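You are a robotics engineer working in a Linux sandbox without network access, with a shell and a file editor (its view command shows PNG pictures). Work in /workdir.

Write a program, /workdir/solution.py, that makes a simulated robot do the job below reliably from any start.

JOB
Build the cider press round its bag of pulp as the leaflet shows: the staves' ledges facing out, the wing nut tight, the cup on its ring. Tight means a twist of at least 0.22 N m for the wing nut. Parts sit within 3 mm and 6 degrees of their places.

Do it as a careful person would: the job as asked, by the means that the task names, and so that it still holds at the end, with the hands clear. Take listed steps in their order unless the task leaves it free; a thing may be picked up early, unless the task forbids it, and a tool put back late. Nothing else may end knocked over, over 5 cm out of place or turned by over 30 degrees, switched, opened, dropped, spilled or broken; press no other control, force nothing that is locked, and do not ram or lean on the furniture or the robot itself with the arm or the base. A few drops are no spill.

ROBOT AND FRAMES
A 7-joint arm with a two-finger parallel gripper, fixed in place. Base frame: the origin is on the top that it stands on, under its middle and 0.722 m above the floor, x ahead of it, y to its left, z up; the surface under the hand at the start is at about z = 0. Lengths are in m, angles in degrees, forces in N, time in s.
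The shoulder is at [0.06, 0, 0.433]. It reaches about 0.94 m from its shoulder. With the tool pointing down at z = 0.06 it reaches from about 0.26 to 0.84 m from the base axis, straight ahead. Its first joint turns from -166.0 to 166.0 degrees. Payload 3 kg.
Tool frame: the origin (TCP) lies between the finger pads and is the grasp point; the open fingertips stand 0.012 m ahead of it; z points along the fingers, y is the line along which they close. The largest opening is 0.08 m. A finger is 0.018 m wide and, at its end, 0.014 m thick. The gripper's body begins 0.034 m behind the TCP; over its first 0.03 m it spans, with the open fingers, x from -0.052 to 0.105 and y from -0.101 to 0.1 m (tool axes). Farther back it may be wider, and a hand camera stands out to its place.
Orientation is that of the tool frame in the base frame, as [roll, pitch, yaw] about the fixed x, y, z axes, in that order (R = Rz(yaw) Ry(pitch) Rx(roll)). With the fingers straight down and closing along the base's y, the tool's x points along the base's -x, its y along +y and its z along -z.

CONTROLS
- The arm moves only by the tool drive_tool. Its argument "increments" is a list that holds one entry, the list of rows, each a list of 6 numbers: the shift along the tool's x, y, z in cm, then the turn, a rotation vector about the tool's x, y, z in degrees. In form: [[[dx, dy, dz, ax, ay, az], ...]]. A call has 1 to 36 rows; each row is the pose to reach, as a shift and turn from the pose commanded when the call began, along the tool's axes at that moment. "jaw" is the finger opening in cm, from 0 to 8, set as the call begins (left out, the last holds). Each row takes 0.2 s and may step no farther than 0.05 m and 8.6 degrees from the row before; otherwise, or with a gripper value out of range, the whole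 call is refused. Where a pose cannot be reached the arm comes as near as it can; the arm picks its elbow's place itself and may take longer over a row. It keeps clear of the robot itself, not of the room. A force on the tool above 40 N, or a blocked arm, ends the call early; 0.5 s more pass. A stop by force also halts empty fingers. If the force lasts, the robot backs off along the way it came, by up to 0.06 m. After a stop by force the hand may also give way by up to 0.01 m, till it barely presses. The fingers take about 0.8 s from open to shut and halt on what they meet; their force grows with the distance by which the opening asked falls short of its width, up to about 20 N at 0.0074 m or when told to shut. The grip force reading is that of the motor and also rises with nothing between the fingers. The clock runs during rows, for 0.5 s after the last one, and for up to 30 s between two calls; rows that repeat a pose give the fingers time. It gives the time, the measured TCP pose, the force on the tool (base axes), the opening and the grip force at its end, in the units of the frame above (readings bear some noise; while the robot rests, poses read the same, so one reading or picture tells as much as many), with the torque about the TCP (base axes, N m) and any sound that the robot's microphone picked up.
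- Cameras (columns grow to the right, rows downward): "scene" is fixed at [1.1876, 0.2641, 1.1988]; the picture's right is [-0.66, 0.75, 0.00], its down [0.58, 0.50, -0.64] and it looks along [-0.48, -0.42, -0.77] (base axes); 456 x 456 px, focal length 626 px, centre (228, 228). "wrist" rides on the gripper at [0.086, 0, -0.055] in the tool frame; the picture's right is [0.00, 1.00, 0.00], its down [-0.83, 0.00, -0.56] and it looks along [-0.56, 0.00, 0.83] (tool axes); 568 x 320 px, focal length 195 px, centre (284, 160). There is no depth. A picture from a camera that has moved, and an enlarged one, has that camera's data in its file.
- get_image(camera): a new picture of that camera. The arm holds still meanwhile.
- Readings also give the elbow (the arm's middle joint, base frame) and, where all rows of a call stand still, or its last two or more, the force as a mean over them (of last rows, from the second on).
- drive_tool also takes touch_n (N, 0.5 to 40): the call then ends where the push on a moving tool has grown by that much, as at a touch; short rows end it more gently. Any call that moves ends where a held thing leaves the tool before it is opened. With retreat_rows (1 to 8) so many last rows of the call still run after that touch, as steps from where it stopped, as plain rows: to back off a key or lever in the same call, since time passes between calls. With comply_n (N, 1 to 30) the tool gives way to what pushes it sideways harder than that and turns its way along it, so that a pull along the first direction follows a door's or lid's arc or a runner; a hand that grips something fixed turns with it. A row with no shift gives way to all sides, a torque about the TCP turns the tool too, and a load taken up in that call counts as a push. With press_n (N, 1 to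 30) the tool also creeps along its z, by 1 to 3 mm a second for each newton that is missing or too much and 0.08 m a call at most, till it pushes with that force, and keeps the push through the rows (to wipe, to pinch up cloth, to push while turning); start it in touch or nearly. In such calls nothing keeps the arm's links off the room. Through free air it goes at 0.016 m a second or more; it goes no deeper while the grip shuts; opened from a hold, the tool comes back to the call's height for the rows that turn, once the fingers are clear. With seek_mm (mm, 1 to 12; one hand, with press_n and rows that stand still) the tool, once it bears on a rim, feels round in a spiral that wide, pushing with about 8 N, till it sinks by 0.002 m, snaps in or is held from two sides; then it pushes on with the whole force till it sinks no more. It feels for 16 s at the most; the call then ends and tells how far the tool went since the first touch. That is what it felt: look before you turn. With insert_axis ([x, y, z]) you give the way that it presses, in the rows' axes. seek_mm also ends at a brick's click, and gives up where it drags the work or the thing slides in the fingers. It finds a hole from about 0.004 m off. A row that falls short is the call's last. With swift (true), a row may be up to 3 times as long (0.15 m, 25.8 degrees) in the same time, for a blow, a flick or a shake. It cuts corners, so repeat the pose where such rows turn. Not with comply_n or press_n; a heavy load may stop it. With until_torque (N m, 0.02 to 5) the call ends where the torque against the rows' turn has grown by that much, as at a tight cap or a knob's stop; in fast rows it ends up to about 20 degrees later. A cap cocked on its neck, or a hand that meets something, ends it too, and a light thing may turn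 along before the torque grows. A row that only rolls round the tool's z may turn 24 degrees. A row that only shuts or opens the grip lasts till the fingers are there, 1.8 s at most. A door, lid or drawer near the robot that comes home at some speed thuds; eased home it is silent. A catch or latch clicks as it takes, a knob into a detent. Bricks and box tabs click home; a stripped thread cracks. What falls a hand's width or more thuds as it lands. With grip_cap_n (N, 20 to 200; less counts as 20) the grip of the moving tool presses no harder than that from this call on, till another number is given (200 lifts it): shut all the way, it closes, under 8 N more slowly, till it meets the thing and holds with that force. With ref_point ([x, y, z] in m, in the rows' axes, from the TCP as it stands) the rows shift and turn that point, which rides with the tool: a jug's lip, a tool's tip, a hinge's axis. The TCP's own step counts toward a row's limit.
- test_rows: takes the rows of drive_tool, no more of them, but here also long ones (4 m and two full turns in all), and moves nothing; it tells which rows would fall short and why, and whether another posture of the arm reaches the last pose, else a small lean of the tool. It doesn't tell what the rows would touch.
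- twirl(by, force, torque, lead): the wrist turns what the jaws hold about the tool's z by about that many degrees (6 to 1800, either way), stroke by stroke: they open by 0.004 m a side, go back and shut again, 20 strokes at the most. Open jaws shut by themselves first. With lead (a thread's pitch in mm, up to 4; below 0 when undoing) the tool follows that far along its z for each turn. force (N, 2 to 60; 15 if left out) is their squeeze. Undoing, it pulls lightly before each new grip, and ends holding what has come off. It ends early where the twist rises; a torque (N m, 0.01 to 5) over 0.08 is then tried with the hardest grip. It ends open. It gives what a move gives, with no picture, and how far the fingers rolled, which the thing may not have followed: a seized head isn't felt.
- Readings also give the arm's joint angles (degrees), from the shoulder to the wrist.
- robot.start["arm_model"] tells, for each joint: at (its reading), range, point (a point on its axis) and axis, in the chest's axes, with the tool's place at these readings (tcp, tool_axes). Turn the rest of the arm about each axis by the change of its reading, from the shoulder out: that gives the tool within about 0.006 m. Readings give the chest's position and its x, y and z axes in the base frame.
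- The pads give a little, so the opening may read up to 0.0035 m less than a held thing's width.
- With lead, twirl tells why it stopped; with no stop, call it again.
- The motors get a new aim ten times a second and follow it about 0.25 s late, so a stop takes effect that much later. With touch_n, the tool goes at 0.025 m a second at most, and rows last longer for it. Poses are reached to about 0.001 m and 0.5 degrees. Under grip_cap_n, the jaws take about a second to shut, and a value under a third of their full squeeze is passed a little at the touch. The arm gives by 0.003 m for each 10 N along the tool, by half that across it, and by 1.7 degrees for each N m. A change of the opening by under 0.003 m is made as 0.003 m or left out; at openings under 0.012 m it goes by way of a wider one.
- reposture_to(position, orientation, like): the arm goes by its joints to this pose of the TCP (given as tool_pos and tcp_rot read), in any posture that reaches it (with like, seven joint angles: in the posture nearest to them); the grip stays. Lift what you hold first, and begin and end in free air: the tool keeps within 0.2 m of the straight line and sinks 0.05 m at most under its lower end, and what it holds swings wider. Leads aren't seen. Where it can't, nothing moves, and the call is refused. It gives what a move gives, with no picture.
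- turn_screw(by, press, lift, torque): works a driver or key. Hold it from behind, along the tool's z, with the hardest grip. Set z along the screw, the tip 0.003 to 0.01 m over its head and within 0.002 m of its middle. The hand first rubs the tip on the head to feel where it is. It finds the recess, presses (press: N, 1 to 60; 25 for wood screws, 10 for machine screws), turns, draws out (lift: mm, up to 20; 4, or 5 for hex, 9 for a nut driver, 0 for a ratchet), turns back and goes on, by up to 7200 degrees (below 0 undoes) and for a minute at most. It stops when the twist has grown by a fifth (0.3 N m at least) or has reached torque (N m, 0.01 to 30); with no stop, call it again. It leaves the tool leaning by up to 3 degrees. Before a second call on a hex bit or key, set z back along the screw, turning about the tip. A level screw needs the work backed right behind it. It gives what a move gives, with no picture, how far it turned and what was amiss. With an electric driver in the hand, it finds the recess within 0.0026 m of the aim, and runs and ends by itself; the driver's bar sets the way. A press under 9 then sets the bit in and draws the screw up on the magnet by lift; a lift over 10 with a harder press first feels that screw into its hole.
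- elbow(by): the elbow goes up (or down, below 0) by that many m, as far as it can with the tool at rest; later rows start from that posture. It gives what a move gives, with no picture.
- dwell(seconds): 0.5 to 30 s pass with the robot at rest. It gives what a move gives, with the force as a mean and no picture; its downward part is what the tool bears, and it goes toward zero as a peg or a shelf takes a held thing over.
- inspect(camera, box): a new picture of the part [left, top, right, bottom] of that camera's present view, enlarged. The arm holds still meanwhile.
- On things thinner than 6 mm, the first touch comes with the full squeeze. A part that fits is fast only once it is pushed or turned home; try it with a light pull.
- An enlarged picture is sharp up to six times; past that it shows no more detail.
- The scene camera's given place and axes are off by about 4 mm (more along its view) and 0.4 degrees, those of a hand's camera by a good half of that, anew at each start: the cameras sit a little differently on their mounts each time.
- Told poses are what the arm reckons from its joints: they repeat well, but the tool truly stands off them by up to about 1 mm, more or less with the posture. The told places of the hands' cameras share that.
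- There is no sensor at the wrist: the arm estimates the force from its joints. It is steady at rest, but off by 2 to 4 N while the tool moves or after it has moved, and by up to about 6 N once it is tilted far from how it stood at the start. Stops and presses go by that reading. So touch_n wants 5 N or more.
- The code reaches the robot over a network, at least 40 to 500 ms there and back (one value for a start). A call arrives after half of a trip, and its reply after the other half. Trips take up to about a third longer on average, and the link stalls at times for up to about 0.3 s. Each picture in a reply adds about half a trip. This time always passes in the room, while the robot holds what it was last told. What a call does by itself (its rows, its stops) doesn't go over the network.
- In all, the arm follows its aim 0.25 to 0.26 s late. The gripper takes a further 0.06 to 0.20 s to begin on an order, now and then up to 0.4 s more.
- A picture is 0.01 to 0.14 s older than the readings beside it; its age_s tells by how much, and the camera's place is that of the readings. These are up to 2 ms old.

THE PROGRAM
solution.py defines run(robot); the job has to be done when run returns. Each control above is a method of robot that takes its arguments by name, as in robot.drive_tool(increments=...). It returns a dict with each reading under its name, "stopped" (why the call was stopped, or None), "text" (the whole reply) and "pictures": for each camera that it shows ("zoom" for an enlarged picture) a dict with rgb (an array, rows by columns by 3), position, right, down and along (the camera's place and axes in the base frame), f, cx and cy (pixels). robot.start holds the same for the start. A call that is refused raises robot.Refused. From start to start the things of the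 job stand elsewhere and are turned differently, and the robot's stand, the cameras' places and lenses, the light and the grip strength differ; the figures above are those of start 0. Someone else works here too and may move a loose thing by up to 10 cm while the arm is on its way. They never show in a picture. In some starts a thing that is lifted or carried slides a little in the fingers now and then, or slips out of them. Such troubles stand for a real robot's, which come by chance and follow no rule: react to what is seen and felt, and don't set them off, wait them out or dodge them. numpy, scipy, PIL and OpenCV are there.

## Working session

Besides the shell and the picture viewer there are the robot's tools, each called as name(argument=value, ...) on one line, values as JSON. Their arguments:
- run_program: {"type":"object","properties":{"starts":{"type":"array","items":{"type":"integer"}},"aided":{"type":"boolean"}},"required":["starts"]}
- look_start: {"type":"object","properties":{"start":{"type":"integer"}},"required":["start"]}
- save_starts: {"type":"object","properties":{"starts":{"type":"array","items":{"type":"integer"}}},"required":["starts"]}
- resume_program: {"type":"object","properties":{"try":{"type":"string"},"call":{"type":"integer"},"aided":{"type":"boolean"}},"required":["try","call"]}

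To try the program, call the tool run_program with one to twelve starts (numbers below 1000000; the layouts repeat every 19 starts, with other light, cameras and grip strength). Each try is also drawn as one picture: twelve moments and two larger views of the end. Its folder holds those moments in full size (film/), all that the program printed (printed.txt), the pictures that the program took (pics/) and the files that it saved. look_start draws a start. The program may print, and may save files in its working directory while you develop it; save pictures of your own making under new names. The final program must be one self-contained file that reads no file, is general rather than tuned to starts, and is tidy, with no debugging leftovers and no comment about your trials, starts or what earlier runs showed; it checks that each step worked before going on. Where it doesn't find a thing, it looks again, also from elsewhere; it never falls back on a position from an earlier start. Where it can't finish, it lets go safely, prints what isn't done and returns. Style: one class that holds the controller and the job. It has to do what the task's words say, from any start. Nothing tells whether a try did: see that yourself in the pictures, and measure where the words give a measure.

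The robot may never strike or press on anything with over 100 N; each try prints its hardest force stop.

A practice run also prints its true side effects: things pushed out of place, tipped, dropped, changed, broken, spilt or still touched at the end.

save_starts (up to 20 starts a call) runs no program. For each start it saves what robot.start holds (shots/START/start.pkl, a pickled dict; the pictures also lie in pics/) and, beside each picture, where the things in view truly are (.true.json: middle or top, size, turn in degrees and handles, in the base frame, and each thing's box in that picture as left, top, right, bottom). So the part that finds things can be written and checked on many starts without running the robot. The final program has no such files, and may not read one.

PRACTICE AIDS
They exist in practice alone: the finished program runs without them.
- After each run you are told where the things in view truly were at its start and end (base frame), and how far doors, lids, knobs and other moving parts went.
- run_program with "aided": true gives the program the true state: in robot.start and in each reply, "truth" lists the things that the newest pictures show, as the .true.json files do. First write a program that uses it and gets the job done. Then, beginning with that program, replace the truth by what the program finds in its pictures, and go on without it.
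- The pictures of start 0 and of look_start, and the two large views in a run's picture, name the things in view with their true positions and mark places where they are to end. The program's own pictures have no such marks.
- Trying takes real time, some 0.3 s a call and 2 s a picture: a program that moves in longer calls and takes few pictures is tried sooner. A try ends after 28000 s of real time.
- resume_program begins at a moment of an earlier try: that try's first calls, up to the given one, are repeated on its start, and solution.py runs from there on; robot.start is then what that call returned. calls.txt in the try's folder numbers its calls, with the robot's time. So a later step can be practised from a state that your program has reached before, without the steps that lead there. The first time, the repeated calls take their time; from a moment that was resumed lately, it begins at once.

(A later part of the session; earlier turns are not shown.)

```bash
cd /workdir; export OMP_NUM_THREADS=1 OPENBLAS_NUM_THREADS=1; grep -n "misfit\|in SHAPES\|SHAPES\.\|^ROUND" dev/p*.py dev/dbg.py dev/resume.py dev/tiptest.py | cut -c1-150; sed -n 48,54p dev/p4_shapes.py
python3 - <<'E'
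import sys; sys.path.insert(0,'/workdir/dev'); from ed import *
sub('p4_shapes','''    "cup": make_shape(''','''    "ring": make_shape([lathe((28.7, -0.9), (28.7, -0.7), sides=48)], circles=[(0, -0.7, 27.3, 1)], piece=4),
    "cup": make_shape(''')
sub('p4b_grips','''def seat(name, yaw, place, symmetry, *ways):
    """Where a part belongs in the stand's frame, and the ways there as offsets from that place."""''','''def seat(name, yaw, place, symmetry, *ways, end=0):
    """Where a part belongs in the stand's frame, and the ways to where it is let go as offsets from that place."""''')
sub('p4b_grips','[*way, 0]]','[*way, end]]')
sub('p4b_grips','(0.8, 0, 146.5), 360, [(4, 0, 60), (0.4, 0, 29)])','(0.3, 0, 146.3), 360, [(4.5, 0, 60), (0.4, 0, 29)])')
sub('p4b_grips','(0, 19, 174), 180, [(0, 4, 55), (0, 0, 8)])','(0, 18, 173.7), 180, [(0, 5, 55), (0, 2.5, 8)], end=(0, 2.5, 0))')
sub('p4b_grips','''def misfit(stand, seat, at):
    """Distance and angle by which a part at that pose is off its seat; the nut may be anywhere on its thread."""
    off = inverse(stand @ seat.pose) @ at
''','''def misfit(seat, place, at):
    """Distance and angle by which the seat's part at that pose is off the place; the nut may be anywhere on its thread."""
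    off = inverse(place) @ at
''')
sub('p8_job','''            if seat.name == part.name and not part.lost and not self.occupant(seat):
                part.seat = seat if np.less(misfit(self.stand.pose, seat, part.pose), (0.0025, 5)).all() else part.seat
''','''            if seat.name == part.name and not part.lost and not self.occupant(seat):
                errors = [misfit(seat, self.stand.pose @ place, part.pose) for place in (seat.pose, seat.ways[0][-1])]
                part.seat = seat if np.less(errors, (0.0025, 5)).all(1).any() else part.seat

    def astray(self, part, distance, degrees):
        return np.greater(misfit(part.seat, self.stand.pose @ part.seat.pose, part.pose), (distance, degrees)).any()
''')
cut('p8_job','    def hover(self, tool, clutter):','        for _ in range(24):\n            self.move(*self.rolls(STROKE[0] - self','''    def hover(self, tools, clutter):
        """Takes the hand into the free air behind the handiest of those poses, and returns that one."""
        options = [(self.strain(rows).max() + 8 * (1 + tool[2, 2]), rows[0], tool) for tool in tools
                   for rows in [self.reach(clutter, tool @ shift(z=-0.06), tool)] if rows is not None]
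        if not options:
            raise Impasse("the top of the press is out of reach")
        _, joints, tool = min(options, key=lambda option: option[0] + np.abs(option[1] - self.joints).max() / 300)
        self.travel(joints)
        return tool

    def tighten(self, nut):
        """Turns the nut down by its hub, half a turn at a time, till it bears on the disc and is tight."""
        grip = next(grip for grip in grips_for(nut.name) if grip.final)
        off = inverse(nut.pose @ grip.pose) @ self.aim
        if np.linalg.norm(off[:2, 3]) > 0.01 or angle(off[:3, 2], Z) > 5:
            self.hover([nut.pose @ grip.pose @ turn(Z, a) for a in range(0, 360, 30)], self.clutter(nut))
''')
sub('p8_job',"self.check_seat(nut, [make_thing(nut.name, nut.pose @ turn(Z, lag)) for lag in (0, 15, 30, 45)], 6)\n","self.measure_placed(nut, [make_thing(nut.name, nut.pose @ turn(Z, lag)) for lag in (0, 15, 30, 45)], 6)\n            self.check_seat(nut)\n")
cut('p8_job','    def check_seat(self, part, guesses','    def deliver(','''    def measure_placed(self, part, guesses, yaw=2):
        """Measures a part that was put on the press. The ring round the cup tells best where the stand is under that."""
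        self.measure_stand()
        view = self.snap(corners_of(part))
        fits = [refit(t, [view], self.others(part), leeway(1.5, 1, 0.7, yaw), self.random) for t in guesses]
        fit = max(fits, key=lambda t: t.support * (1.5 if t is fits[0] else 1))
        log_view("seat", view, [fit], self.others(part))
        part.pose, part.lost = fit.pose, fit.support < 0.3 and fit.evidence > 10
        if part.name == "cup" and not part.lost:
            place = self.stand.pose @ LEAFLET[-1].pose
            ring = make_thing("ring", place @ shift(z=(inverse(place) @ part.pose)[2, 3]))
            refit(ring, [view], self.others(self.stand), leeway(2.5, 0, 0, 0), self.random)
            log("  ring", 1000 * (ring.pose - place)[:3, 3], ring.support, ring.evidence)
            if ring.support > SURE and ring.evidence > 15:
                self.put(self.stand, pose((ring.pose - place)[:3, 3]) @ self.stand.pose)
        log("  in seat", show(inverse(self.stand.pose) @ fit.pose), [t.support for t in fits], fit.evidence)

    def check_seat(self, part):
        self.note_seat(part)
        if not part.seat:
            part.lost = True
            raise Mishap(f"a {part.name} does not sit as it should")

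    def adjust(self, part, place, tool, drop):
        """Grips a part again as the hand left it at that pose, and slides it to its place, till it is seen to be there."""
        for _ in range(3):
            axes, centre = self.stand.pose[:3, :2], part.shape.centre
            error = axes @ axes.T @ (carry(self.stand.pose @ place, centre) - middle_of(part))
            if part.lost or not 0.0013 < np.linalg.norm(error) < 0.007 or angle(part.pose[:3, 2], self.stand.pose[:3, 2]) > 4:
                return
            tool = pose(axes @ axes.T @ (middle_of(part) - carry(tool @ self.hold, centre))) @ tool
            self.move(tool @ shift(z=-0.03))
            if self.feel(tool, 0.003, 8) > 0.003:
                self.move(self.above)
                return
            self.jaws(0)
            self.held, self.hold = part, inverse(self.tool) @ part.pose
            self.feel(pose(error) @ self.aim, force=8)
            tool = self.aim
            self.release(drop)
            self.measure_placed(part, [make_thing(part.name, part.pose)])

''')
sub('p8_job','''        self.release(drop)
        self.check_seat(part, [*likenesses(make_thing(part.name, part.pose)), make_thing(part.name, self.stand.pose @ way[-1])])
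''','''        tool = self.aim
        self.release(drop)
        self.measure_placed(part, [*likenesses(make_thing(part.name, part.pose)), make_thing(part.name, self.stand.pose @ way[-1])])
        if part.name in ("half plate", "block", "cup"):
            self.adjust(part, way[-1], tool, drop)
        self.check_seat(part)

    def squeeze(self, blocks):
        """Pushes the two blocks together to their places, with a finger on the outer side of each."""
        clutter, opening, self.caution = self.clutter(*blocks), 0.076, 0.6
        tools = [self.stand.pose @ shift(z=0.196) @ turn(Z, yaw) @ turn(Y, lean) for yaw in (0, 180) for lean in range(140, 221, 10)]
        self.jaws(opening)
        place = inverse(self.stand.pose) @ self.hover([t for t in tools if self.hand_room(t, opening, clutter, 70) > 0.003], clutter)
        for back in (0.035, 0.018):
            self.measure_stand()
            self.move(self.stand.pose @ place @ shift(z=-back), stride=0.008)
        if self.feel(self.stand.pose @ place, 0.002, 8) > 0.003:
            raise Mishap("the fingers met something on their way to the blocks")
        self.jaws(0.056)
        log("  squeezed", self.width, self.force, self.reply["grip_force"])
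        self.jaws(opening)
        self.move(self.aim @ shift(z=-0.03), self.above, stride=0.012)
        for block in blocks:
            self.measure_placed(block, [make_thing("block", at) for at in (self.stand.pose @ block.seat.pose, block.pose)])
            self.check_seat(block)
        if any(self.astray(block, 0.0025, 5) for block in blocks):
            raise Mishap("the blocks did not close up")
''')
cut('p8_job','    def inspect_press(self):','    def let_go(','''    def close_up(self, seats):
        """The blocks are set down wide, to leave room for a finger between them; this brings them to their places."""
        for _ in range(4):
            for seat in seats:
                self.fill(seat)
            try:
                return self.squeeze([self.occupant(seat) for seat in seats])
            except Mishap as mishap:
                print(f"Setback: {mishap}.")

    def inspect_press(self):
        """Measures the stand and all parts on it from four sides, and notes those that do not sit as they should."""
        views = self.views_round(carry(self.stand.pose, np.r_[TRAY, [(0.145, 0, 0.02)]]), range(0, 360, 90), distance=0.3)
        stand = refit(make_thing("stand", self.stand.pose), views, self.others(self.stand), leeway(1.5, 1, 0.2, 0.5), self.random)
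        self.put(self.stand, stand.pose)
        for part in [t for t in self.things if t.seat]:
            refit(part, views, self.others(part), leeway(1.5, 1, 0.7, 2), self.random)
            log("  final", part.name, show(inverse(self.stand.pose) @ part.pose), misfit(part.seat, self.stand.pose @ part.seat.pose, part.pose), part.support, part.evidence)
            if part.evidence > 40 and (part.support < 0.15 or self.astray(part, 0.003, 6)):
                part.seat, part.lost = None, True
        log_views("final", views, [t for t in self.things if t.seat], self.things)

    def build(self):
        self.take_stock()
        for seat in LEAFLET:
            if seat.name == "disc":
                self.close_up([other for other in LEAFLET if other.name == "block"])
            self.fill(seat)
            log_state(self)
        self.inspect_press()
        self.fill(LEAFLET[-1])

''')
E
cat dev/resume.py | head -40; cat tools/res.sh
```

```text
dev/p4b_grips.py:7:ROUND = ("disc", "cup")
dev/p4b_grips.py:146:def misfit(stand, seat, at):
dev/p8_job.py:110:                part.seat = seat if np.less(misfit(self.stand.pose, seat, part.pose), (0.0025, 5)).all() else part.seat
dev/p8_job.py:377:        log("  in seat", show(inverse(self.stand.pose) @ fit.pose), part.seat and misfit(self.stand.pose, part.seat, fit.pose), [t.s
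dev/p8_job.py:455:            log("  final", part.name, show(inverse(self.stand.pose) @ fit.pose), misfit(self.stand.pose, part.seat, fit.pose), fit.s
dev/p8_job.py:456:            if fit.evidence > 40 and (fit.support < 0.15 or np.greater(misfit(self.stand.pose, part.seat, fit.pose), (0.003, 6)).any
    "disc": make_shape([lathe((28, 0), (28, 12))], circles=[(0, 12, 6.9, 1), (0, 0, 6.9, -1)]),
    "wing nut": nut_shape(),
    "cup": make_shape([lathe((24, 1.3), (26.1, 33.6)), lathe((26.8, 33.6), (26.8, 36.6))], [lathe((22, 0), (22, 1.3))],
                      circles=[(0, 36.5, 23.1, 1)]),
    "pedestal": make_shape([], [box(-200, 147, -122, 222, 58, 100), lathe((100, 0), (100, 58)),
                                carry(shift(-165, 180), lathe((45, 100), (35, 1200), sides=12))], grain=8),
}


def _load(job):
    d=pickle.load(open(open('/workdir/dev/resume.txt').readline().strip(),'rb'))
    job.mount=d['mount']; job.things=[]
    for name,at,seat in d['things']:
        t=make_thing(name,at); t.seat=LEAFLET[seat[0]] if seat else None; job.things.append(t)
    job.mat=next(t for t in job.things if t.name=='mat'); job.stand=next(t for t in job.things if t.name=='stand'); job.footing=d.get('footing',job.stand.pose)
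    if d['held']: job.held=job.things[d['held'][0]]; job.hold=job.known_hold=d['hold']; job.grip=d['grip']
    exec(''.join(open('/workdir/dev/resume.txt').readlines()[1:]),globals(),dict(job=job))
CiderPress.take_stock=_load
def _at(job,name,near,p,e):
    t=min((t for t in job.loose() if t.name==name),key=lambda t:np.linalg.norm(t.pose[:2,3]-np.array(near)*MM)); t.pose=pose(np.array(p)*MM,Rotation.from_euler('xyz',e,degrees=True).as_matrix())
def _only(job,*ks):
    job.build=None
    for k in ks: job.fill(LEAFLET[k])
    raise Impasse('test over')
_init=CiderPress.__init__
def _init2(job,robot):
    robot.start.update(pickle.load(open(open('/workdir/dev/resume.txt').readline().strip(),'rb'))['start']); _init(job,robot)
CiderPress.__init__=_init2
#!/bin/bash
# res.sh run state : prepares a resume from that state, prints the call number
cd /workdir; R=$(ls -d runs/$1*|head -1); echo /workdir/$R/state$(printf %02d $2).pk > dev/resume.txt
python3 dev/build.py resume $3
T=$(grep "## state $2 " $R/log.txt | awk '{print $5}'); echo $R time $T; grep -F " $T" $R/calls.txt | cut -c1-100 | tail -2
```

```bash
cd /workdir; wc -l dev/p*.py; ls runs | tail -5
```

```text
   202 dev/p1_geom.py
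    69 dev/p2_arm.py
   187 dev/p3_vision.py
   109 dev/p4_shapes.py
   151 dev/p4b_grips.py
   340 dev/p5_find.py
   293 dev/p6_control.py
   252 dev/p7_plan.py
   572 dev/p8_job.py
  2175 total
023_start61
023_start62
024_start3
025_start3
026_start14
```

```bash
cd /workdir; cat dev/p8_job.py
```

```text
    # ------------------------------------------------------------ finding and measuring

    def calibrate(self, things, spreads, views, reaches):
        """Fits the things together with the place of the camera on its mount."""
        for reach in reaches:
            error = settle_poses(things, spreads, views, self.others(*things), reach * MM, leeway(3, 3, 0.3, 0.3), JITTER)
            self.mount = self.mount @ twisted(np.eye(4), error)
            for view in views:
                view.pose = view.told @ self.mount

    def find_mat(self, views):
        guess = guess_mat(views)
        mats = [make_thing("mat", guess @ turn(Z, yaw)) for yaw in (0, 180)]
        for mat in mats:
            search_pose(mat, views, self.things, leeway(8, 0, 0, 1), self.random)
            for reach in (0.012, 0.007):
                settle_poses([mat], [leeway(6, 0, 0, 1)], views, self.things, reach, view_spread=leeway(2, 2, 0.2, 0.2))
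        self.mat = max(mats, key=lambda mat: edge_support(mat, views, self.things)[0])
        self.things.append(self.mat)
        self.calibrate([self.mat], [leeway(4, 0, 0, 0.5)], views, (8, 5, 3))
        log("mat", self.mat.pose[:3, 3], bearing(self.mat.pose[:3, 0]), edge_support(self.mat, views, self.others(self.mat)), twist_between(np.eye(4), self.mount))

    def views_round(self, points, bearings, margin=0.01, distance=0.38):
        """Pictures of the points from several sides."""
        centre, views = points.mean(0), []
        for side in bearings:
            eyes = [centre + distance * unit(heading(side + aside) * slope + Z)
                    for slope in (0.6, 0.4) for aside in (0, -25, 25)]
            if self.face(centre, eyes, [0, -0.3, -0.3, -0.3, -0.6, -0.6]):
                views.append(self.snap(points, margin))
        return views

    def table_cells(self):
        return lattice(self.mat.pose @ shift(0, 0.12), 0.66, 0.38, CELL)

    def missing(self):
        counts = {name: count - sum(t.name == name for t in self.things) for name, (count, _) in PARTS.items()}
        return {name: count for name, count in counts.items() if count}

    def take_stock(self):
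        """Finds the mat, the stand and the parts, and calibrates the hand's camera on them."""
        self.move(shift(z=max(0, 0.38 - self.tool[2, 3])) @ self.aim)
        views = self.survey()
        self.find_mat(views)
        for attempt in range(3):
            if self.missing():
                views = self.survey(0.04) if attempt else views
                self.things += find_parts(self.missing(), views, self.table_cells(), self.things, self.mat, self.random)
        self.stand = next((t for t in self.things if t.name == "stand"), None)
        if not self.stand:
            raise Impasse("the stand was not found")
        near = self.views_round(carry(self.stand.pose, TRAY[:-1]), (0, 90, 180, 270))
        self.calibrate([self.mat, self.stand], [leeway(2, 0, 0, 0.2), leeway(3, 2, 1, 1)], views + near, (5, 3, 2, 1.5))
        self.footing, self.stand.lost = self.stand.pose, edge_support(self.stand, near, self.others(self.stand))[0] < LIKELY
        log("stand", show(self.stand.pose), edge_support(self.stand, near, self.others(self.stand)), twist_between(np.eye(4), self.mount))
        for thing in self.loose():
            grounded(refit(thing, views, self.things, leeway(1.5, 1, 1, 2), self.random), self.mat)
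        for thing in self.loose():
            self.tell_ends(thing)
        self.things += [make_thing(name, NOWHERE) for name, count in self.missing().items() for _ in range(count)]

    def tell_ends(self, thing):
        """Looks at a lying stave from its sides, to tell its tongue from its foot."""
        if thing.name == "stave" and thing.pose[2, 2] < 0.97:
            along = bearing(thing.pose[:3, 2])
            views = self.views_round(corners_of(thing), (along + 90, along - 90), distance=0.27)
            if views:
                self.confirm(thing, views, 1.0)

    def loose(self):
        return [t for t in self.others() if t.name in PARTS and t is not self.stand and not t.seat]

    def confirm(self, thing, views=None, bias=1.3, within=0.012):
        """Measures a loose part, by default from where the hand is, and notes if it is not there."""
        views = views or [self.snap(corners_of(thing), 0.02)]
        fit = examine(thing, views, self.others(thing), self.mat, self.random, bias)
        log("  confirm", thing.name, show(fit.pose), "moved", gap(thing.pose, fit.pose), "support", fit.support, fit.evidence)
        log_view("confirm", views[-1], [fit], self.others(thing))
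        last, evidence = edge_support(fit, views[-1:], self.others(thing))
        moved = np.linalg.norm(middle_of(fit) - middle_of(thing))
        thing.lost = fit.support < LIKELY or last < 0.25 and evidence > 20 or moved > within
        thing.pose = thing.pose if thing.lost else fit.pose

    def look_round(self, views, skipped):
        """Checks that the loose parts near the camera, in wide pictures, are where they were."""
        for thing in self.loose():
            near = [v for v in views if gap(v.pose, thing.pose)[0] < 1.3 * MM * v.f and in_frame(v, corners_of(thing)).all()]
            if near and thing is not skipped and not thing.lost:
                fit = refit(make_thing(thing.name, thing.pose), near, self.others(thing), leeway(1.5, 0.3, 0.3, 2), self.random)
                log("    round", thing.name, thing.pose[:3, 3], gap(thing.pose, fit.pose), fit.support, fit.evidence)
                thing.lost = fit.evidence > 20 and fit.support < 0.15
                thing.pose = grounded(fit, self.mat).pose if fit.evidence > 20 and fit.support > SURE else thing.pose

    def put(self, thing, at):
        """Notes where a thing is; what sits on the stand goes with it."""
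        for rider in self.things:
            if rider.seat and thing is self.stand:
                rider.pose = at @ inverse(thing.pose) @ rider.pose
        thing.pose = at

    def occupant(self, seat):
        return next((t for t in self.things if t.seat is seat), None)

    def note_seat(self, part):
        """Notes in which seat, if in any, the part now sits as it should."""
        part.seat = None
        for seat in LEAFLET:
            if seat.name == part.name and not part.lost and not self.occupant(seat):
                errors = [misfit(seat, self.stand.pose @ place, part.pose) for place in (seat.pose, seat.ways[0][-1])]
                part.seat = seat if np.less(errors, (0.0025, 5)).all(1).any() else part.seat

    def astray(self, part, distance, degrees):
        return np.greater(misfit(part.seat, self.stand.pose @ part.seat.pose, part.pose), (distance, degrees)).any()

    def sightings(self, name, last):
        """Ever wider looks for a lost thing: pictures, cells, the height up to which it may lie, and likely poses."""
        for span, first in () if last is None else ((130, 45), (200, 0)):
            centre, guesses = pose(carry(last, SHAPES[name].centre) * (X + Y)), [last]
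            points = carry(centre, lathe((span, 20), sides=8) * MM)
            if gap(centre, self.stand.pose)[0] < 0.2:
                points = np.r_[points, carry(self.stand.pose, TRAY)]
                guesses = [last, *[self.stand.pose @ seat.pose for seat in LEAFLET if seat.name == name and not self.occupant(seat)]]
            views = self.views_round(points, range(first, 360, 90), SHAPES[name].radius / 2, 0.42)
            yield views, lattice(centre, *[1.4 * span * MM] * 2, CELL), 0.245, guesses
        for _ in range(2):
            yield self.survey(0.04), self.table_cells(), 0.1, []

    def find_again(self, thing):
        """Looks for a lost thing round where it was, and then over the whole table; doubtful finds get a close look."""
        thing.seat = None
        for views, cells, height, guesses in self.sightings(thing.name, thing.last if thing.pose is NOWHERE else thing.pose):
            self.look_round(views, thing)
            known = [t for t in self.others(thing) if not t.lost and not (t.seat and thing is self.stand)]
            fits = find_lost(thing.name, guesses, views, cells, height, known, self.mat, self.random)
            log("  search", thing.name, len(views), [(show(t.pose), t.support) for t in fits])
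            log_views("search", views, fits, known)
            for fit in list(fits):
                if not best_apart(fits, 1, CERTAIN):
                    views = self.views_round(corners_of(fit), range(20, 360, 90), 0.025, 0.3)
                    cells = lattice(pose(middle_of(fit) * (X + Y)), *[fit.shape.radius + 0.04] * 2, CELL)
                    fits = [t for t in fits if t is not fit]
                    fits += find_lost(fit.name, [fit.pose], views, cells, middle_of(fit)[2] + 0.07, known, self.mat, self.random)
                    log("  close look", thing.name, len(views), [(show(t.pose), t.support) for t in fits])
                    log_views("close", views, best_apart(fits, 1, 0), known)
            for fit in best_apart(fits, 1, SURE - 0.07):
                self.put(thing, fit.pose)
                thing.lost, self.footing = False, thing.pose if thing is self.stand else self.footing
                self.tell_ends(thing)
                self.note_seat(thing)
                return
        raise Impasse(f"a {thing.name} is not to be found")

    def measure_stand(self, across=1.0):
        """Fits the stand, with all that is on it, to a picture from the arm's present posture.

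        One picture tells little of its tilt and height: they are kept from when it was seen from all sides.
        """
        view = self.snap(carry(self.stand.pose, TRAY) if self.tool[2, 3] > 0.15 else corners_of(self.stand))
        tray = shift(z=0.07)
        slid = twist_between(self.footing @ tray, self.stand.pose @ tray) * (1, 1, 0, 0, 0, 1)
        for spread in (leeway(across, 0.5, 0.05, across / 3), leeway(4, 0.7, 0.2, 1.5)):
            fit = refit(make_thing("stand", twisted(self.footing @ tray, slid) @ inverse(tray)), [view],
                        [t for t in self.things if t is not self.stand], spread, self.random)
            log("  stand moved", 1000 * twist_between(self.stand.pose, fit.pose), "support", fit.support, fit.evidence)
            log_view("stand", view, [fit], self.others(self.stand))
            if fit.evidence < 25:
                return
            if fit.support > 0.3:
                self.put(self.stand, fit.pose)
                return
        self.stand.lost = True
        raise Mishap("the stand was not where it had been")

    def measure_held(self):
        """Measures how the part lies in the fingers; it must not have slid since this was last known.

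        One picture tells depth poorly, so the hold that the part was taken in stands till it is clearly beaten.
        """
        part, before = self.held, self.hold
        part.pose = self.tool @ before
        view, fits = self.snap(corners_of(part)), []
        sag = unit(-view.tool[2, :3] * (X + Z) + 0.01 * Z) * MM
        slips = [pose(distance * sag) for distance in (9, 17, 25, 33)] + [turn(Y, a) for a in (-15, 15, -30, 30)]
        trials = [(self.known_hold, 0.25, 0.3, 0.11), (before, 1.5, 2.5, 0.05), (before, 4, 6, 0), (before, 9, 13, 0)]
        for hold, slide, swivel, credit in trials + [(slip @ before, 4, 6, -0.04) for slip in slips]:
            spread = leeway_in_hand(view.tool, (view.tool @ hold)[:3, 3], slide, swivel)
            fits.append(refit(make_thing(part.name, view.tool @ hold), [view], self.others(), spread, self.random))
            fits[-1].credit = credit
            if len(fits) > 1 and max(t.support for t in fits) > CERTAIN:
                break
        fit = max(fits, key=lambda t: t.support + t.credit)
        log("  held", part.name, "change", 1000 * twist_between(inverse(self.hold), inverse(fit.pose) @ view.tool), "support", [t.support for t in fits], fit.evidence, self.width)
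        log_view("held", view, [fit], self.others())
        part.pose, self.hold = fit.pose, inverse(view.tool) @ fit.pose
        self.known_hold = self.known_hold if fit is fits[0] else self.hold
        if np.greater(gap(inverse(before), inverse(self.hold)), (0.003, 4)).any():
            raise Mishap(f"the {part.name} slid in the fingers")

    # ------------------------------------------------------------ taking and putting

    def feel(self, target, stride=0.001, force=6):
        """Moves gently toward the target till something is touched; how far short of it the tool stopped."""
        self.move(target, stride=stride, touch_n=force)
        log("  feel", self.stopped, "short", 1000 * (self.tool[:3, 3] - target[:3, 3]), "force", self.force)
        return gap(self.tool, target)[0]

    def approach(self, thing, tool, opening, joints):
        """Brings the hand close to a pose at a loose part; that pose, as the part is then seen to lie."""
        planned = thing.pose
        self.jaws(opening)
        self.travel(joints)
        self.look_round([self.snap()], thing)
        views = []
        for back, within in ((0.04, 0.012), (0.02, 0.004)):
            views.append(self.snap(corners_of(thing), 0.02))
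            self.confirm(thing, views, within=within)
            if any(t.lost for t in self.things) or gap(planned, thing.pose)[1] > 20:
                raise Mishap("a part was not where it had been")
            target = thing.pose @ inverse(planned) @ tool
            if self.hand_room(target, opening, self.clutter(thing), 70) < 0.5 * MM:
                raise Mishap(f"the hand has too little room at a {thing.name}")
            self.above = target @ shift(z=-gap(self.above, target)[0])
            self.move(*[self.above] * (back > 0.03), target @ shift(z=-back), stride=0.015)
        return target

    def take(self, move):
        """Grips a part and lifts it."""
        thing, planned = move.thing, move.thing.pose
        tool = self.approach(thing, planned @ move.grip.pose, move.pick.opening, move.pick.joints[0])
        thing.lost = True
        if self.feel(tool, 0.002, 8) > 0.003:
            raise Mishap(f"the fingers met something on their way to a {thing.name}")
        self.jaws(0)
        log("  gripped", self.width, move.grip.width, self.reply["grip_force"], self.force)
        if abs(self.width - move.grip.width + MM) > min(0.0035, 0.5 * move.grip.width):
            self.jaws(move.pick.opening)
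            raise Mishap(f"the fingers did not close on a {thing.name} as they should")
        self.held, self.grip, self.hold = thing, move.grip, inverse(self.tool) @ thing.pose
        self.hold = self.known_hold = shift(y=-carry(self.hold, move.grip.contact)[1]) @ self.hold
        lift = [thing.pose @ inverse(planned) @ at @ inverse(self.hold) for at in move.pick.way[-2::-1]]
        thing.lost, self.above = False, lift[-1]
        self.move(*lift, stride=0.015)
        self.measure_held()

    def drag(self, move):
        """Drags a part over the ground with the fingertips pressed on its top."""
< truncated lines 248-290 >
... np.linalg.norm(error[:2]) < (0.5 + 0.1 * attempt) * MM and np.linalg.norm(error[3:]) < np.radians(1):
                return

    def insert(self, way):
        """Takes the held part down the way, given in the stand's frame, till it is felt to be home.

        Where it bears on a rim it is lifted and tried a little aside, mostly along the camera's line of sight.
        """
        for ahead, aside in PECKS:
            sight = bearing((inverse(self.stand.pose) @ self.aim)[:3, :3] @ (self.hold[:3, 3] - CAMERA[:3, 3]))
            self.line_up(pose((ahead * heading(sight) + aside * heading(sight + 90)) * MM) @ way[0])
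            for place in way[1:-1]:
                self.feel(self.over(place), 0.003, 8)
            home = self.over(way[-1])
            below = pose((self.aim - home)[:3, 3] * (X + Y) * (len(way) < 3) - 0.004 * Z) @ home
            self.feel(below, force=8)
            if 0.003 < (self.tool - home)[2, 3] < 0.55 * (way[-2] - way[-1])[2, 3]:
                self.feel(below, force=10)
            log("  seated?", 1000 * (self.tool[:3, 3] - home[:3, 3]), ahead, aside)
            if gap(self.tool, home)[0] < 0.003 + 0.001 * np.hypot(ahead, aside) / 2 or self.tool[2, 3] < home[2, 3]:
                return
            self.move(*map(self.over, way[-2::-1]), stride=0.005)
        raise Mishap(f"the {self.held.name} would not go home")

    def rolls(self, degrees, lead=0.0):
        """Poses that roll the tool about its own axis, and advance it by the lead for each turn."""
        return [self.aim @ shift(z=lead * a / 360) @ turn(Z, a) for a in np.linspace(0, degrees, 4)[1:]]

    def start_nut(self, way):
        """Sets the nut on the spindle with the wrist wound back, and turns it into the thread."""
        self.move(*self.rolls(STROKE[0] - 90 - self.joints[6]), swing=8)
        self.above, yaw = self.aim, bearing((inverse(self.stand.pose) @ self.aim @ self.hold)[:3, 0])
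        self.insert([pose(place[:3, 3]) @ turn(Z, yaw) for place in way])
        self.wind()

    def wind(self):
        """Turns the gripped nut on to the end of the wrist's stroke; whether it is felt to be tight.

        The twist reads roughly, so it has to pass TIGHT at rest twice, with a small turn between.
        """
        probes = felt = 0
        while felt < 2 and self.joints[6] < STROKE[1] + (12 if probes else -5):
            if probes:
                self.move(*self.rolls(3, PITCH))
            else:
                self.move(*self.rolls(min(45, STROKE[1] - self.joints[6]), PITCH), swing=3.1, until_torque=TIGHT)
            log("    turned", bool(self.stopped), self.force, self.torque, self.joints[6], self.width)
            felt = felt + 1 if self.torque[2] > TIGHT else 0
            probes = 3 if self.stopped or felt else max(probes - 1, 0)
        return felt == 2

    def hover(self, tools, clutter):
        """Takes the hand into the free air behind the handiest of those poses, and returns that one."""
        options = [(self.strain(rows).max() + 8 * (1 + tool[2, 2]), rows[0], tool) for tool in tools
                   for rows in [self.reach(clutter, tool @ shift(z=-0.06), tool)] if rows is not None]
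        if not options:
            raise Impasse("the top of the press is out of reach")
        _, joints, tool = min(options, key=lambda option: option[0] + np.abs(option[1] - self.joints).max() / 300)
        self.travel(joints)
        return tool

    def tighten(self, nut):
        """Turns the nut down by its hub, half a turn at a time, till it bears on the disc and is tight."""
        grip = next(grip for grip in grips_for(nut.name) if grip.final)
        off = inverse(nut.pose @ grip.pose) @ self.aim
        if np.linalg.norm(off[:2, 3]) > 0.01 or angle(off[:3, 2], Z) > 5:
            self.hover([nut.pose @ grip.pose @ turn(Z, a) for a in range(0, 360, 30)], self.clutter(nut))
        for _ in range(24):
            self.move(*self.rolls(STROKE[0] - self.joints[6]), swing=8)
            self.above = self.aim
            self.measure_placed(nut, [make_thing(nut.name, nut.pose @ turn(Z, lag)) for lag in (0, 15, 30, 45)], 6)
            self.check_seat(nut)
            tool = min((nut.pose @ turn(Z, a) @ grip.pose for a in (0, 180)), key=lambda t: gap(t, self.aim)[1])
            self.jaws(0.04)
            self.move(tool @ shift(z=-0.03), tool @ shift(z=-0.008), stride=0.008)
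            if self.feel(tool, 0.003, 8) > 0.003:
                raise Mishap("the fingers met something on their way to the wing nut")
            self.jaws(0)
            self.tight = abs(self.width - grip.width) < 0.004 and self.wind()
            nut.pose = self.aim @ inverse(tool) @ nut.pose
            self.jaws(0.04)
            self.move(self.aim @ shift(z=-0.03), stride=0.008)
            if self.tight:
                return
        raise Impasse("the wing nut does not come tight")

    def measure_placed(self, part, guesses, yaw=2):
        """Measures a part that was put on the press. The ring round the cup tells best where the stand is under that."""
        self.measure_stand()
        view = self.snap(corners_of(part))
        fits = [refit(t, [view], self.others(part), leeway(1.5, 1, 0.7, yaw), self.random) for t in guesses]
        fit = max(fits, key=lambda t: t.support * (1.5 if t is fits[0] else 1))
        log_view("seat", view, [fit], self.others(part))
        part.pose, part.lost = fit.pose, fit.support < 0.3 and fit.evidence > 10
        if part.name == "cup" and not part.lost:
            place = self.stand.pose @ LEAFLET[-1].pose
            ring = make_thing("ring", place @ shift(z=(inverse(place) @ part.pose)[2, 3]))
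            refit(ring, [view], self.others(self.stand), leeway(2.5, 0, 0, 0), self.random)
            log("  ring", 1000 * (ring.pose - place)[:3, 3], ring.support, ring.evidence)
            if ring.support > SURE and ring.evidence > 15:
                self.put(self.stand, pose((ring.pose - place)[:3, 3]) @ self.stand.pose)
        log("  in seat", show(inverse(self.stand.pose) @ fit.pose), [t.support for t in fits], fit.evidence)

    def check_seat(self, part):
        self.note_seat(part)
        if not part.seat:
            part.lost = True
            raise Mishap(f"a {part.name} does not sit as it should")

    def adjust(self, part, place, tool, drop):
        """Grips a part again as the hand left it at that pose, and slides it to its place, till it is seen to be there."""
        for _ in range(3):
            axes, centre = self.stand.pose[:3, :2], part.shape.centre
            error = axes @ axes.T @ (carry(self.stand.pose @ place, centre) - middle_of(part))
            if part.lost or not 0.0013 < np.linalg.norm(error) < 0.007 or angle(part.pose[:3, 2], self.stand.pose[:3, 2]) > 4:
                return
            tool = pose(axes @ axes.T @ (middle_of(part) - carry(tool @ self.hold, centre))) @ tool
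            self.move(tool @ shift(z=-0.03))
            if self.feel(tool, 0.003, 8) > 0.003:
                self.move(self.above)
                return
            self.jaws(0)
            self.held, self.hold = part, inverse(self.tool) @ part.pose
            self.feel(pose(error) @ self.aim, force=8)
            tool = self.aim
            self.release(drop)
            self.measure_placed(part, [make_thing(part.name, part.pose)])

    def deliver(self, goal, seat):
        """Puts the held part in its seat or, if that is not the goal or can't be done now, on a free spot."""
        part = self.held
        drop = self.plan_drop(goal, seat)
        log("  drop", "seat" if drop.goal.seat else "stage", "caution", self.caution, "room", drop.room, drop.joints[1].round())
        self.travel(drop.joints[-1])
        self.measure_held()
        if not drop.goal.seat:
            self.set_down(drop)
            return
        way = [inverse(self.stand.pose) @ at for at in drop.way]
        self.measure_stand(1.5)
        self.move(self.over(way[0]))
        self.start_nut(way[1:]) if seat.name == "wing nut" else self.insert(way[1:])
        tool = self.aim
        self.release(drop)
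        self.measure_placed(part, [*likenesses(make_thing(part.name, part.pose)), make_thing(part.name, self.stand.pose @ way[-1])])
        if part.name in ("half plate", "block", "cup"):
            self.adjust(part, way[-1], tool, drop)
        self.check_seat(part)

    def squeeze(self, blocks):
        """Pushes the two blocks together to their places, with a finger on the outer side of each."""
        clutter, opening, self.caution = self.clutter(*blocks), 0.076, 0.6
        tools = [self.stand.pose @ shift(z=0.196) @ turn(Z, yaw) @ turn(Y, lean) for yaw in (0, 180) for lean in range(140, 221, 10)]
        self.jaws(opening)
        place = inverse(self.stand.pose) @ self.hover([t for t in tools if self.hand_room(t, opening, clutter, 70) > 0.003], clutter)
        for back in (0.035, 0.018):
            self.measure_stand()
            self.move(self.stand.pose @ place @ shift(z=-back), stride=0.008)
        if self.feel(self.stand.pose @ place, 0.002, 8) > 0.003:
            raise Mishap("the fingers met something on their way to the blocks")
        self.jaws(0.056)
        log("  squeezed", self.width, self.force, self.reply["grip_force"])
        self.jaws(opening)
        self.move(self.aim @ shift(z=-0.03), self.above, stride=0.012)
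        for block in blocks:
            self.measure_placed(block, [make_thing("block", at) for at in (self.stand.pose @ block.seat.pose, block.pose)])
            self.check_seat(block)
        if any(self.astray(block, 0.0025, 5) for block in blocks):
            raise Mishap("the blocks did not close up")

    # ------------------------------------------------------------ the job

    def draw_back(self):
        """Takes the hand back into free air."""
        if self.held:
            self.jaws(0)
        if self.above is not None and gap(self.aim, self.above)[0] > 0.002:
            self.move(self.above, stride=0.01, touch_n=15)

    def recover(self):
        """Draws the hand back and finds again whatever was lost from sight or from the fingers."""
        self.draw_back()
        for thing in self.others() * 2:
            if thing.lost:
                self.find_again(thing)

    def candidates(self, name, last):
        """The loose parts of that name: the one last moved, then those farthest from the robot."""
        return sorted((t for t in self.loose() if t.name == name),
                      key=lambda t: (not (last and t is last.thing), -np.linalg.norm(t.pose[:2, 3])))

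    def fill(self, seat):
        """Brings a part to that seat, in as many moves and attempts as it takes."""
        move, self.shunned, setbacks = None, [], 0
        for _ in range(24):
            try:
                self.recover()
                if not self.held and not self.occupant(seat):
                    move, setbacks = self.plan(self.candidates(seat.name, move), seat, move), 0
                    log_move(self, move, seat)
                    self.take(move) if move.goal else self.drag(move)
                if self.held:
                    self.deliver(move.goal if setbacks < 4 else None, seat)
                if self.occupant(seat) and seat.name == "wing nut" and not self.tight:
                    self.tighten(self.occupant(seat))
                if self.occupant(seat):
                    return
            except (Mishap, ValueError, self.robot.Refused) as mishap:
                print(f"Setback: {mishap}.")
                log_trace(mishap)
                setbacks += 1
                if move and move.goal and not self.held and not move.thing.lost:
                    self.shunned.append(move.thing.pose @ move.grip.pose)
            except Impasse:
                if not self.shunned:
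                    raise
                self.shunned = []
        raise Impasse(f"no {seat.name} could be brought to its place")

    def close_up(self, seats):
        """The blocks are set down wide, to leave room for a finger between them; this brings them to their places."""
        for _ in range(4):
            for seat in seats:
                self.fill(seat)
            try:
                return self.squeeze([self.occupant(seat) for seat in seats])
            except Mishap as mishap:
                print(f"Setback: {mishap}.")

    def inspect_press(self):
        """Measures the stand and all parts on it from four sides, and notes those that do not sit as they should."""
        views = self.views_round(carry(self.stand.pose, np.r_[TRAY, [(0.145, 0, 0.02)]]), range(0, 360, 90), distance=0.3)
        stand = refit(make_thing("stand", self.stand.pose), views, self.others(self.stand), leeway(1.5, 1, 0.2, 0.5), self.random)
        self.put(self.stand, stand.pose)
        for part in [t for t in self.things if t.seat]:
            refit(part, views, self.others(part), leeway(1.5, 1, 0.7, 2), self.random)
            log("  final", part.name, show(inverse(self.stand.pose) @ part.pose), misfit(part.seat, self.stand.pose @ part.seat.pose, part.pose), part.support, part.evidence)
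            if part.evidence > 40 and (part.support < 0.15 or self.astray(part, 0.003, 6)):
                part.seat, part.lost = None, True
        log_views("final", views, [t for t in self.things if t.seat], self.things)

    def build(self):
        self.take_stock()
        for seat in LEAFLET:
            if seat.name == "disc":
                self.close_up([other for other in LEAFLET if other.name == "block"])
            self.fill(seat)
            log_state(self)
        self.inspect_press()
        self.fill(LEAFLET[-1])

    def let_go(self):
        """Sets down what is still in the fingers, on a free spot or else right under them, and draws back."""
        for attempt in range(4):
            try:
                self.draw_back()
                if self.held and attempt < 2:
                    self.deliver(None, next(seat for seat in LEAFLET if seat.name == self.held.name))
                elif self.held:
                    self.feel(shift(z=-self.aim[2, 3]) @ self.aim, 0.005)
                    self.release(Record(back=0.08, opening=self.width + 0.012))
                return
            except Exception as reason:
                print(f"Setback: {reason}.")
                log_trace(reason)

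    def work(self):
        """Does the job, ends with the hand empty and clear, and tells what is not done."""
        try:
            self.build()
        except Exception as reason:
            print(f"Stopped: {reason}.")
            log_trace(reason)
        self.let_go()
        missing = [f"{seat.name} not in its place" for seat in LEAFLET if not self.occupant(seat)]
        missing += ["wing nut not tight"] * (not self.tight)
        print("Not done: " + ", ".join(missing) + "." if missing else "The press is built and its wing nut is tight.")
        log_state(self)
        log_truth(self)


def run(robot):
    CiderPress(robot).work()
```

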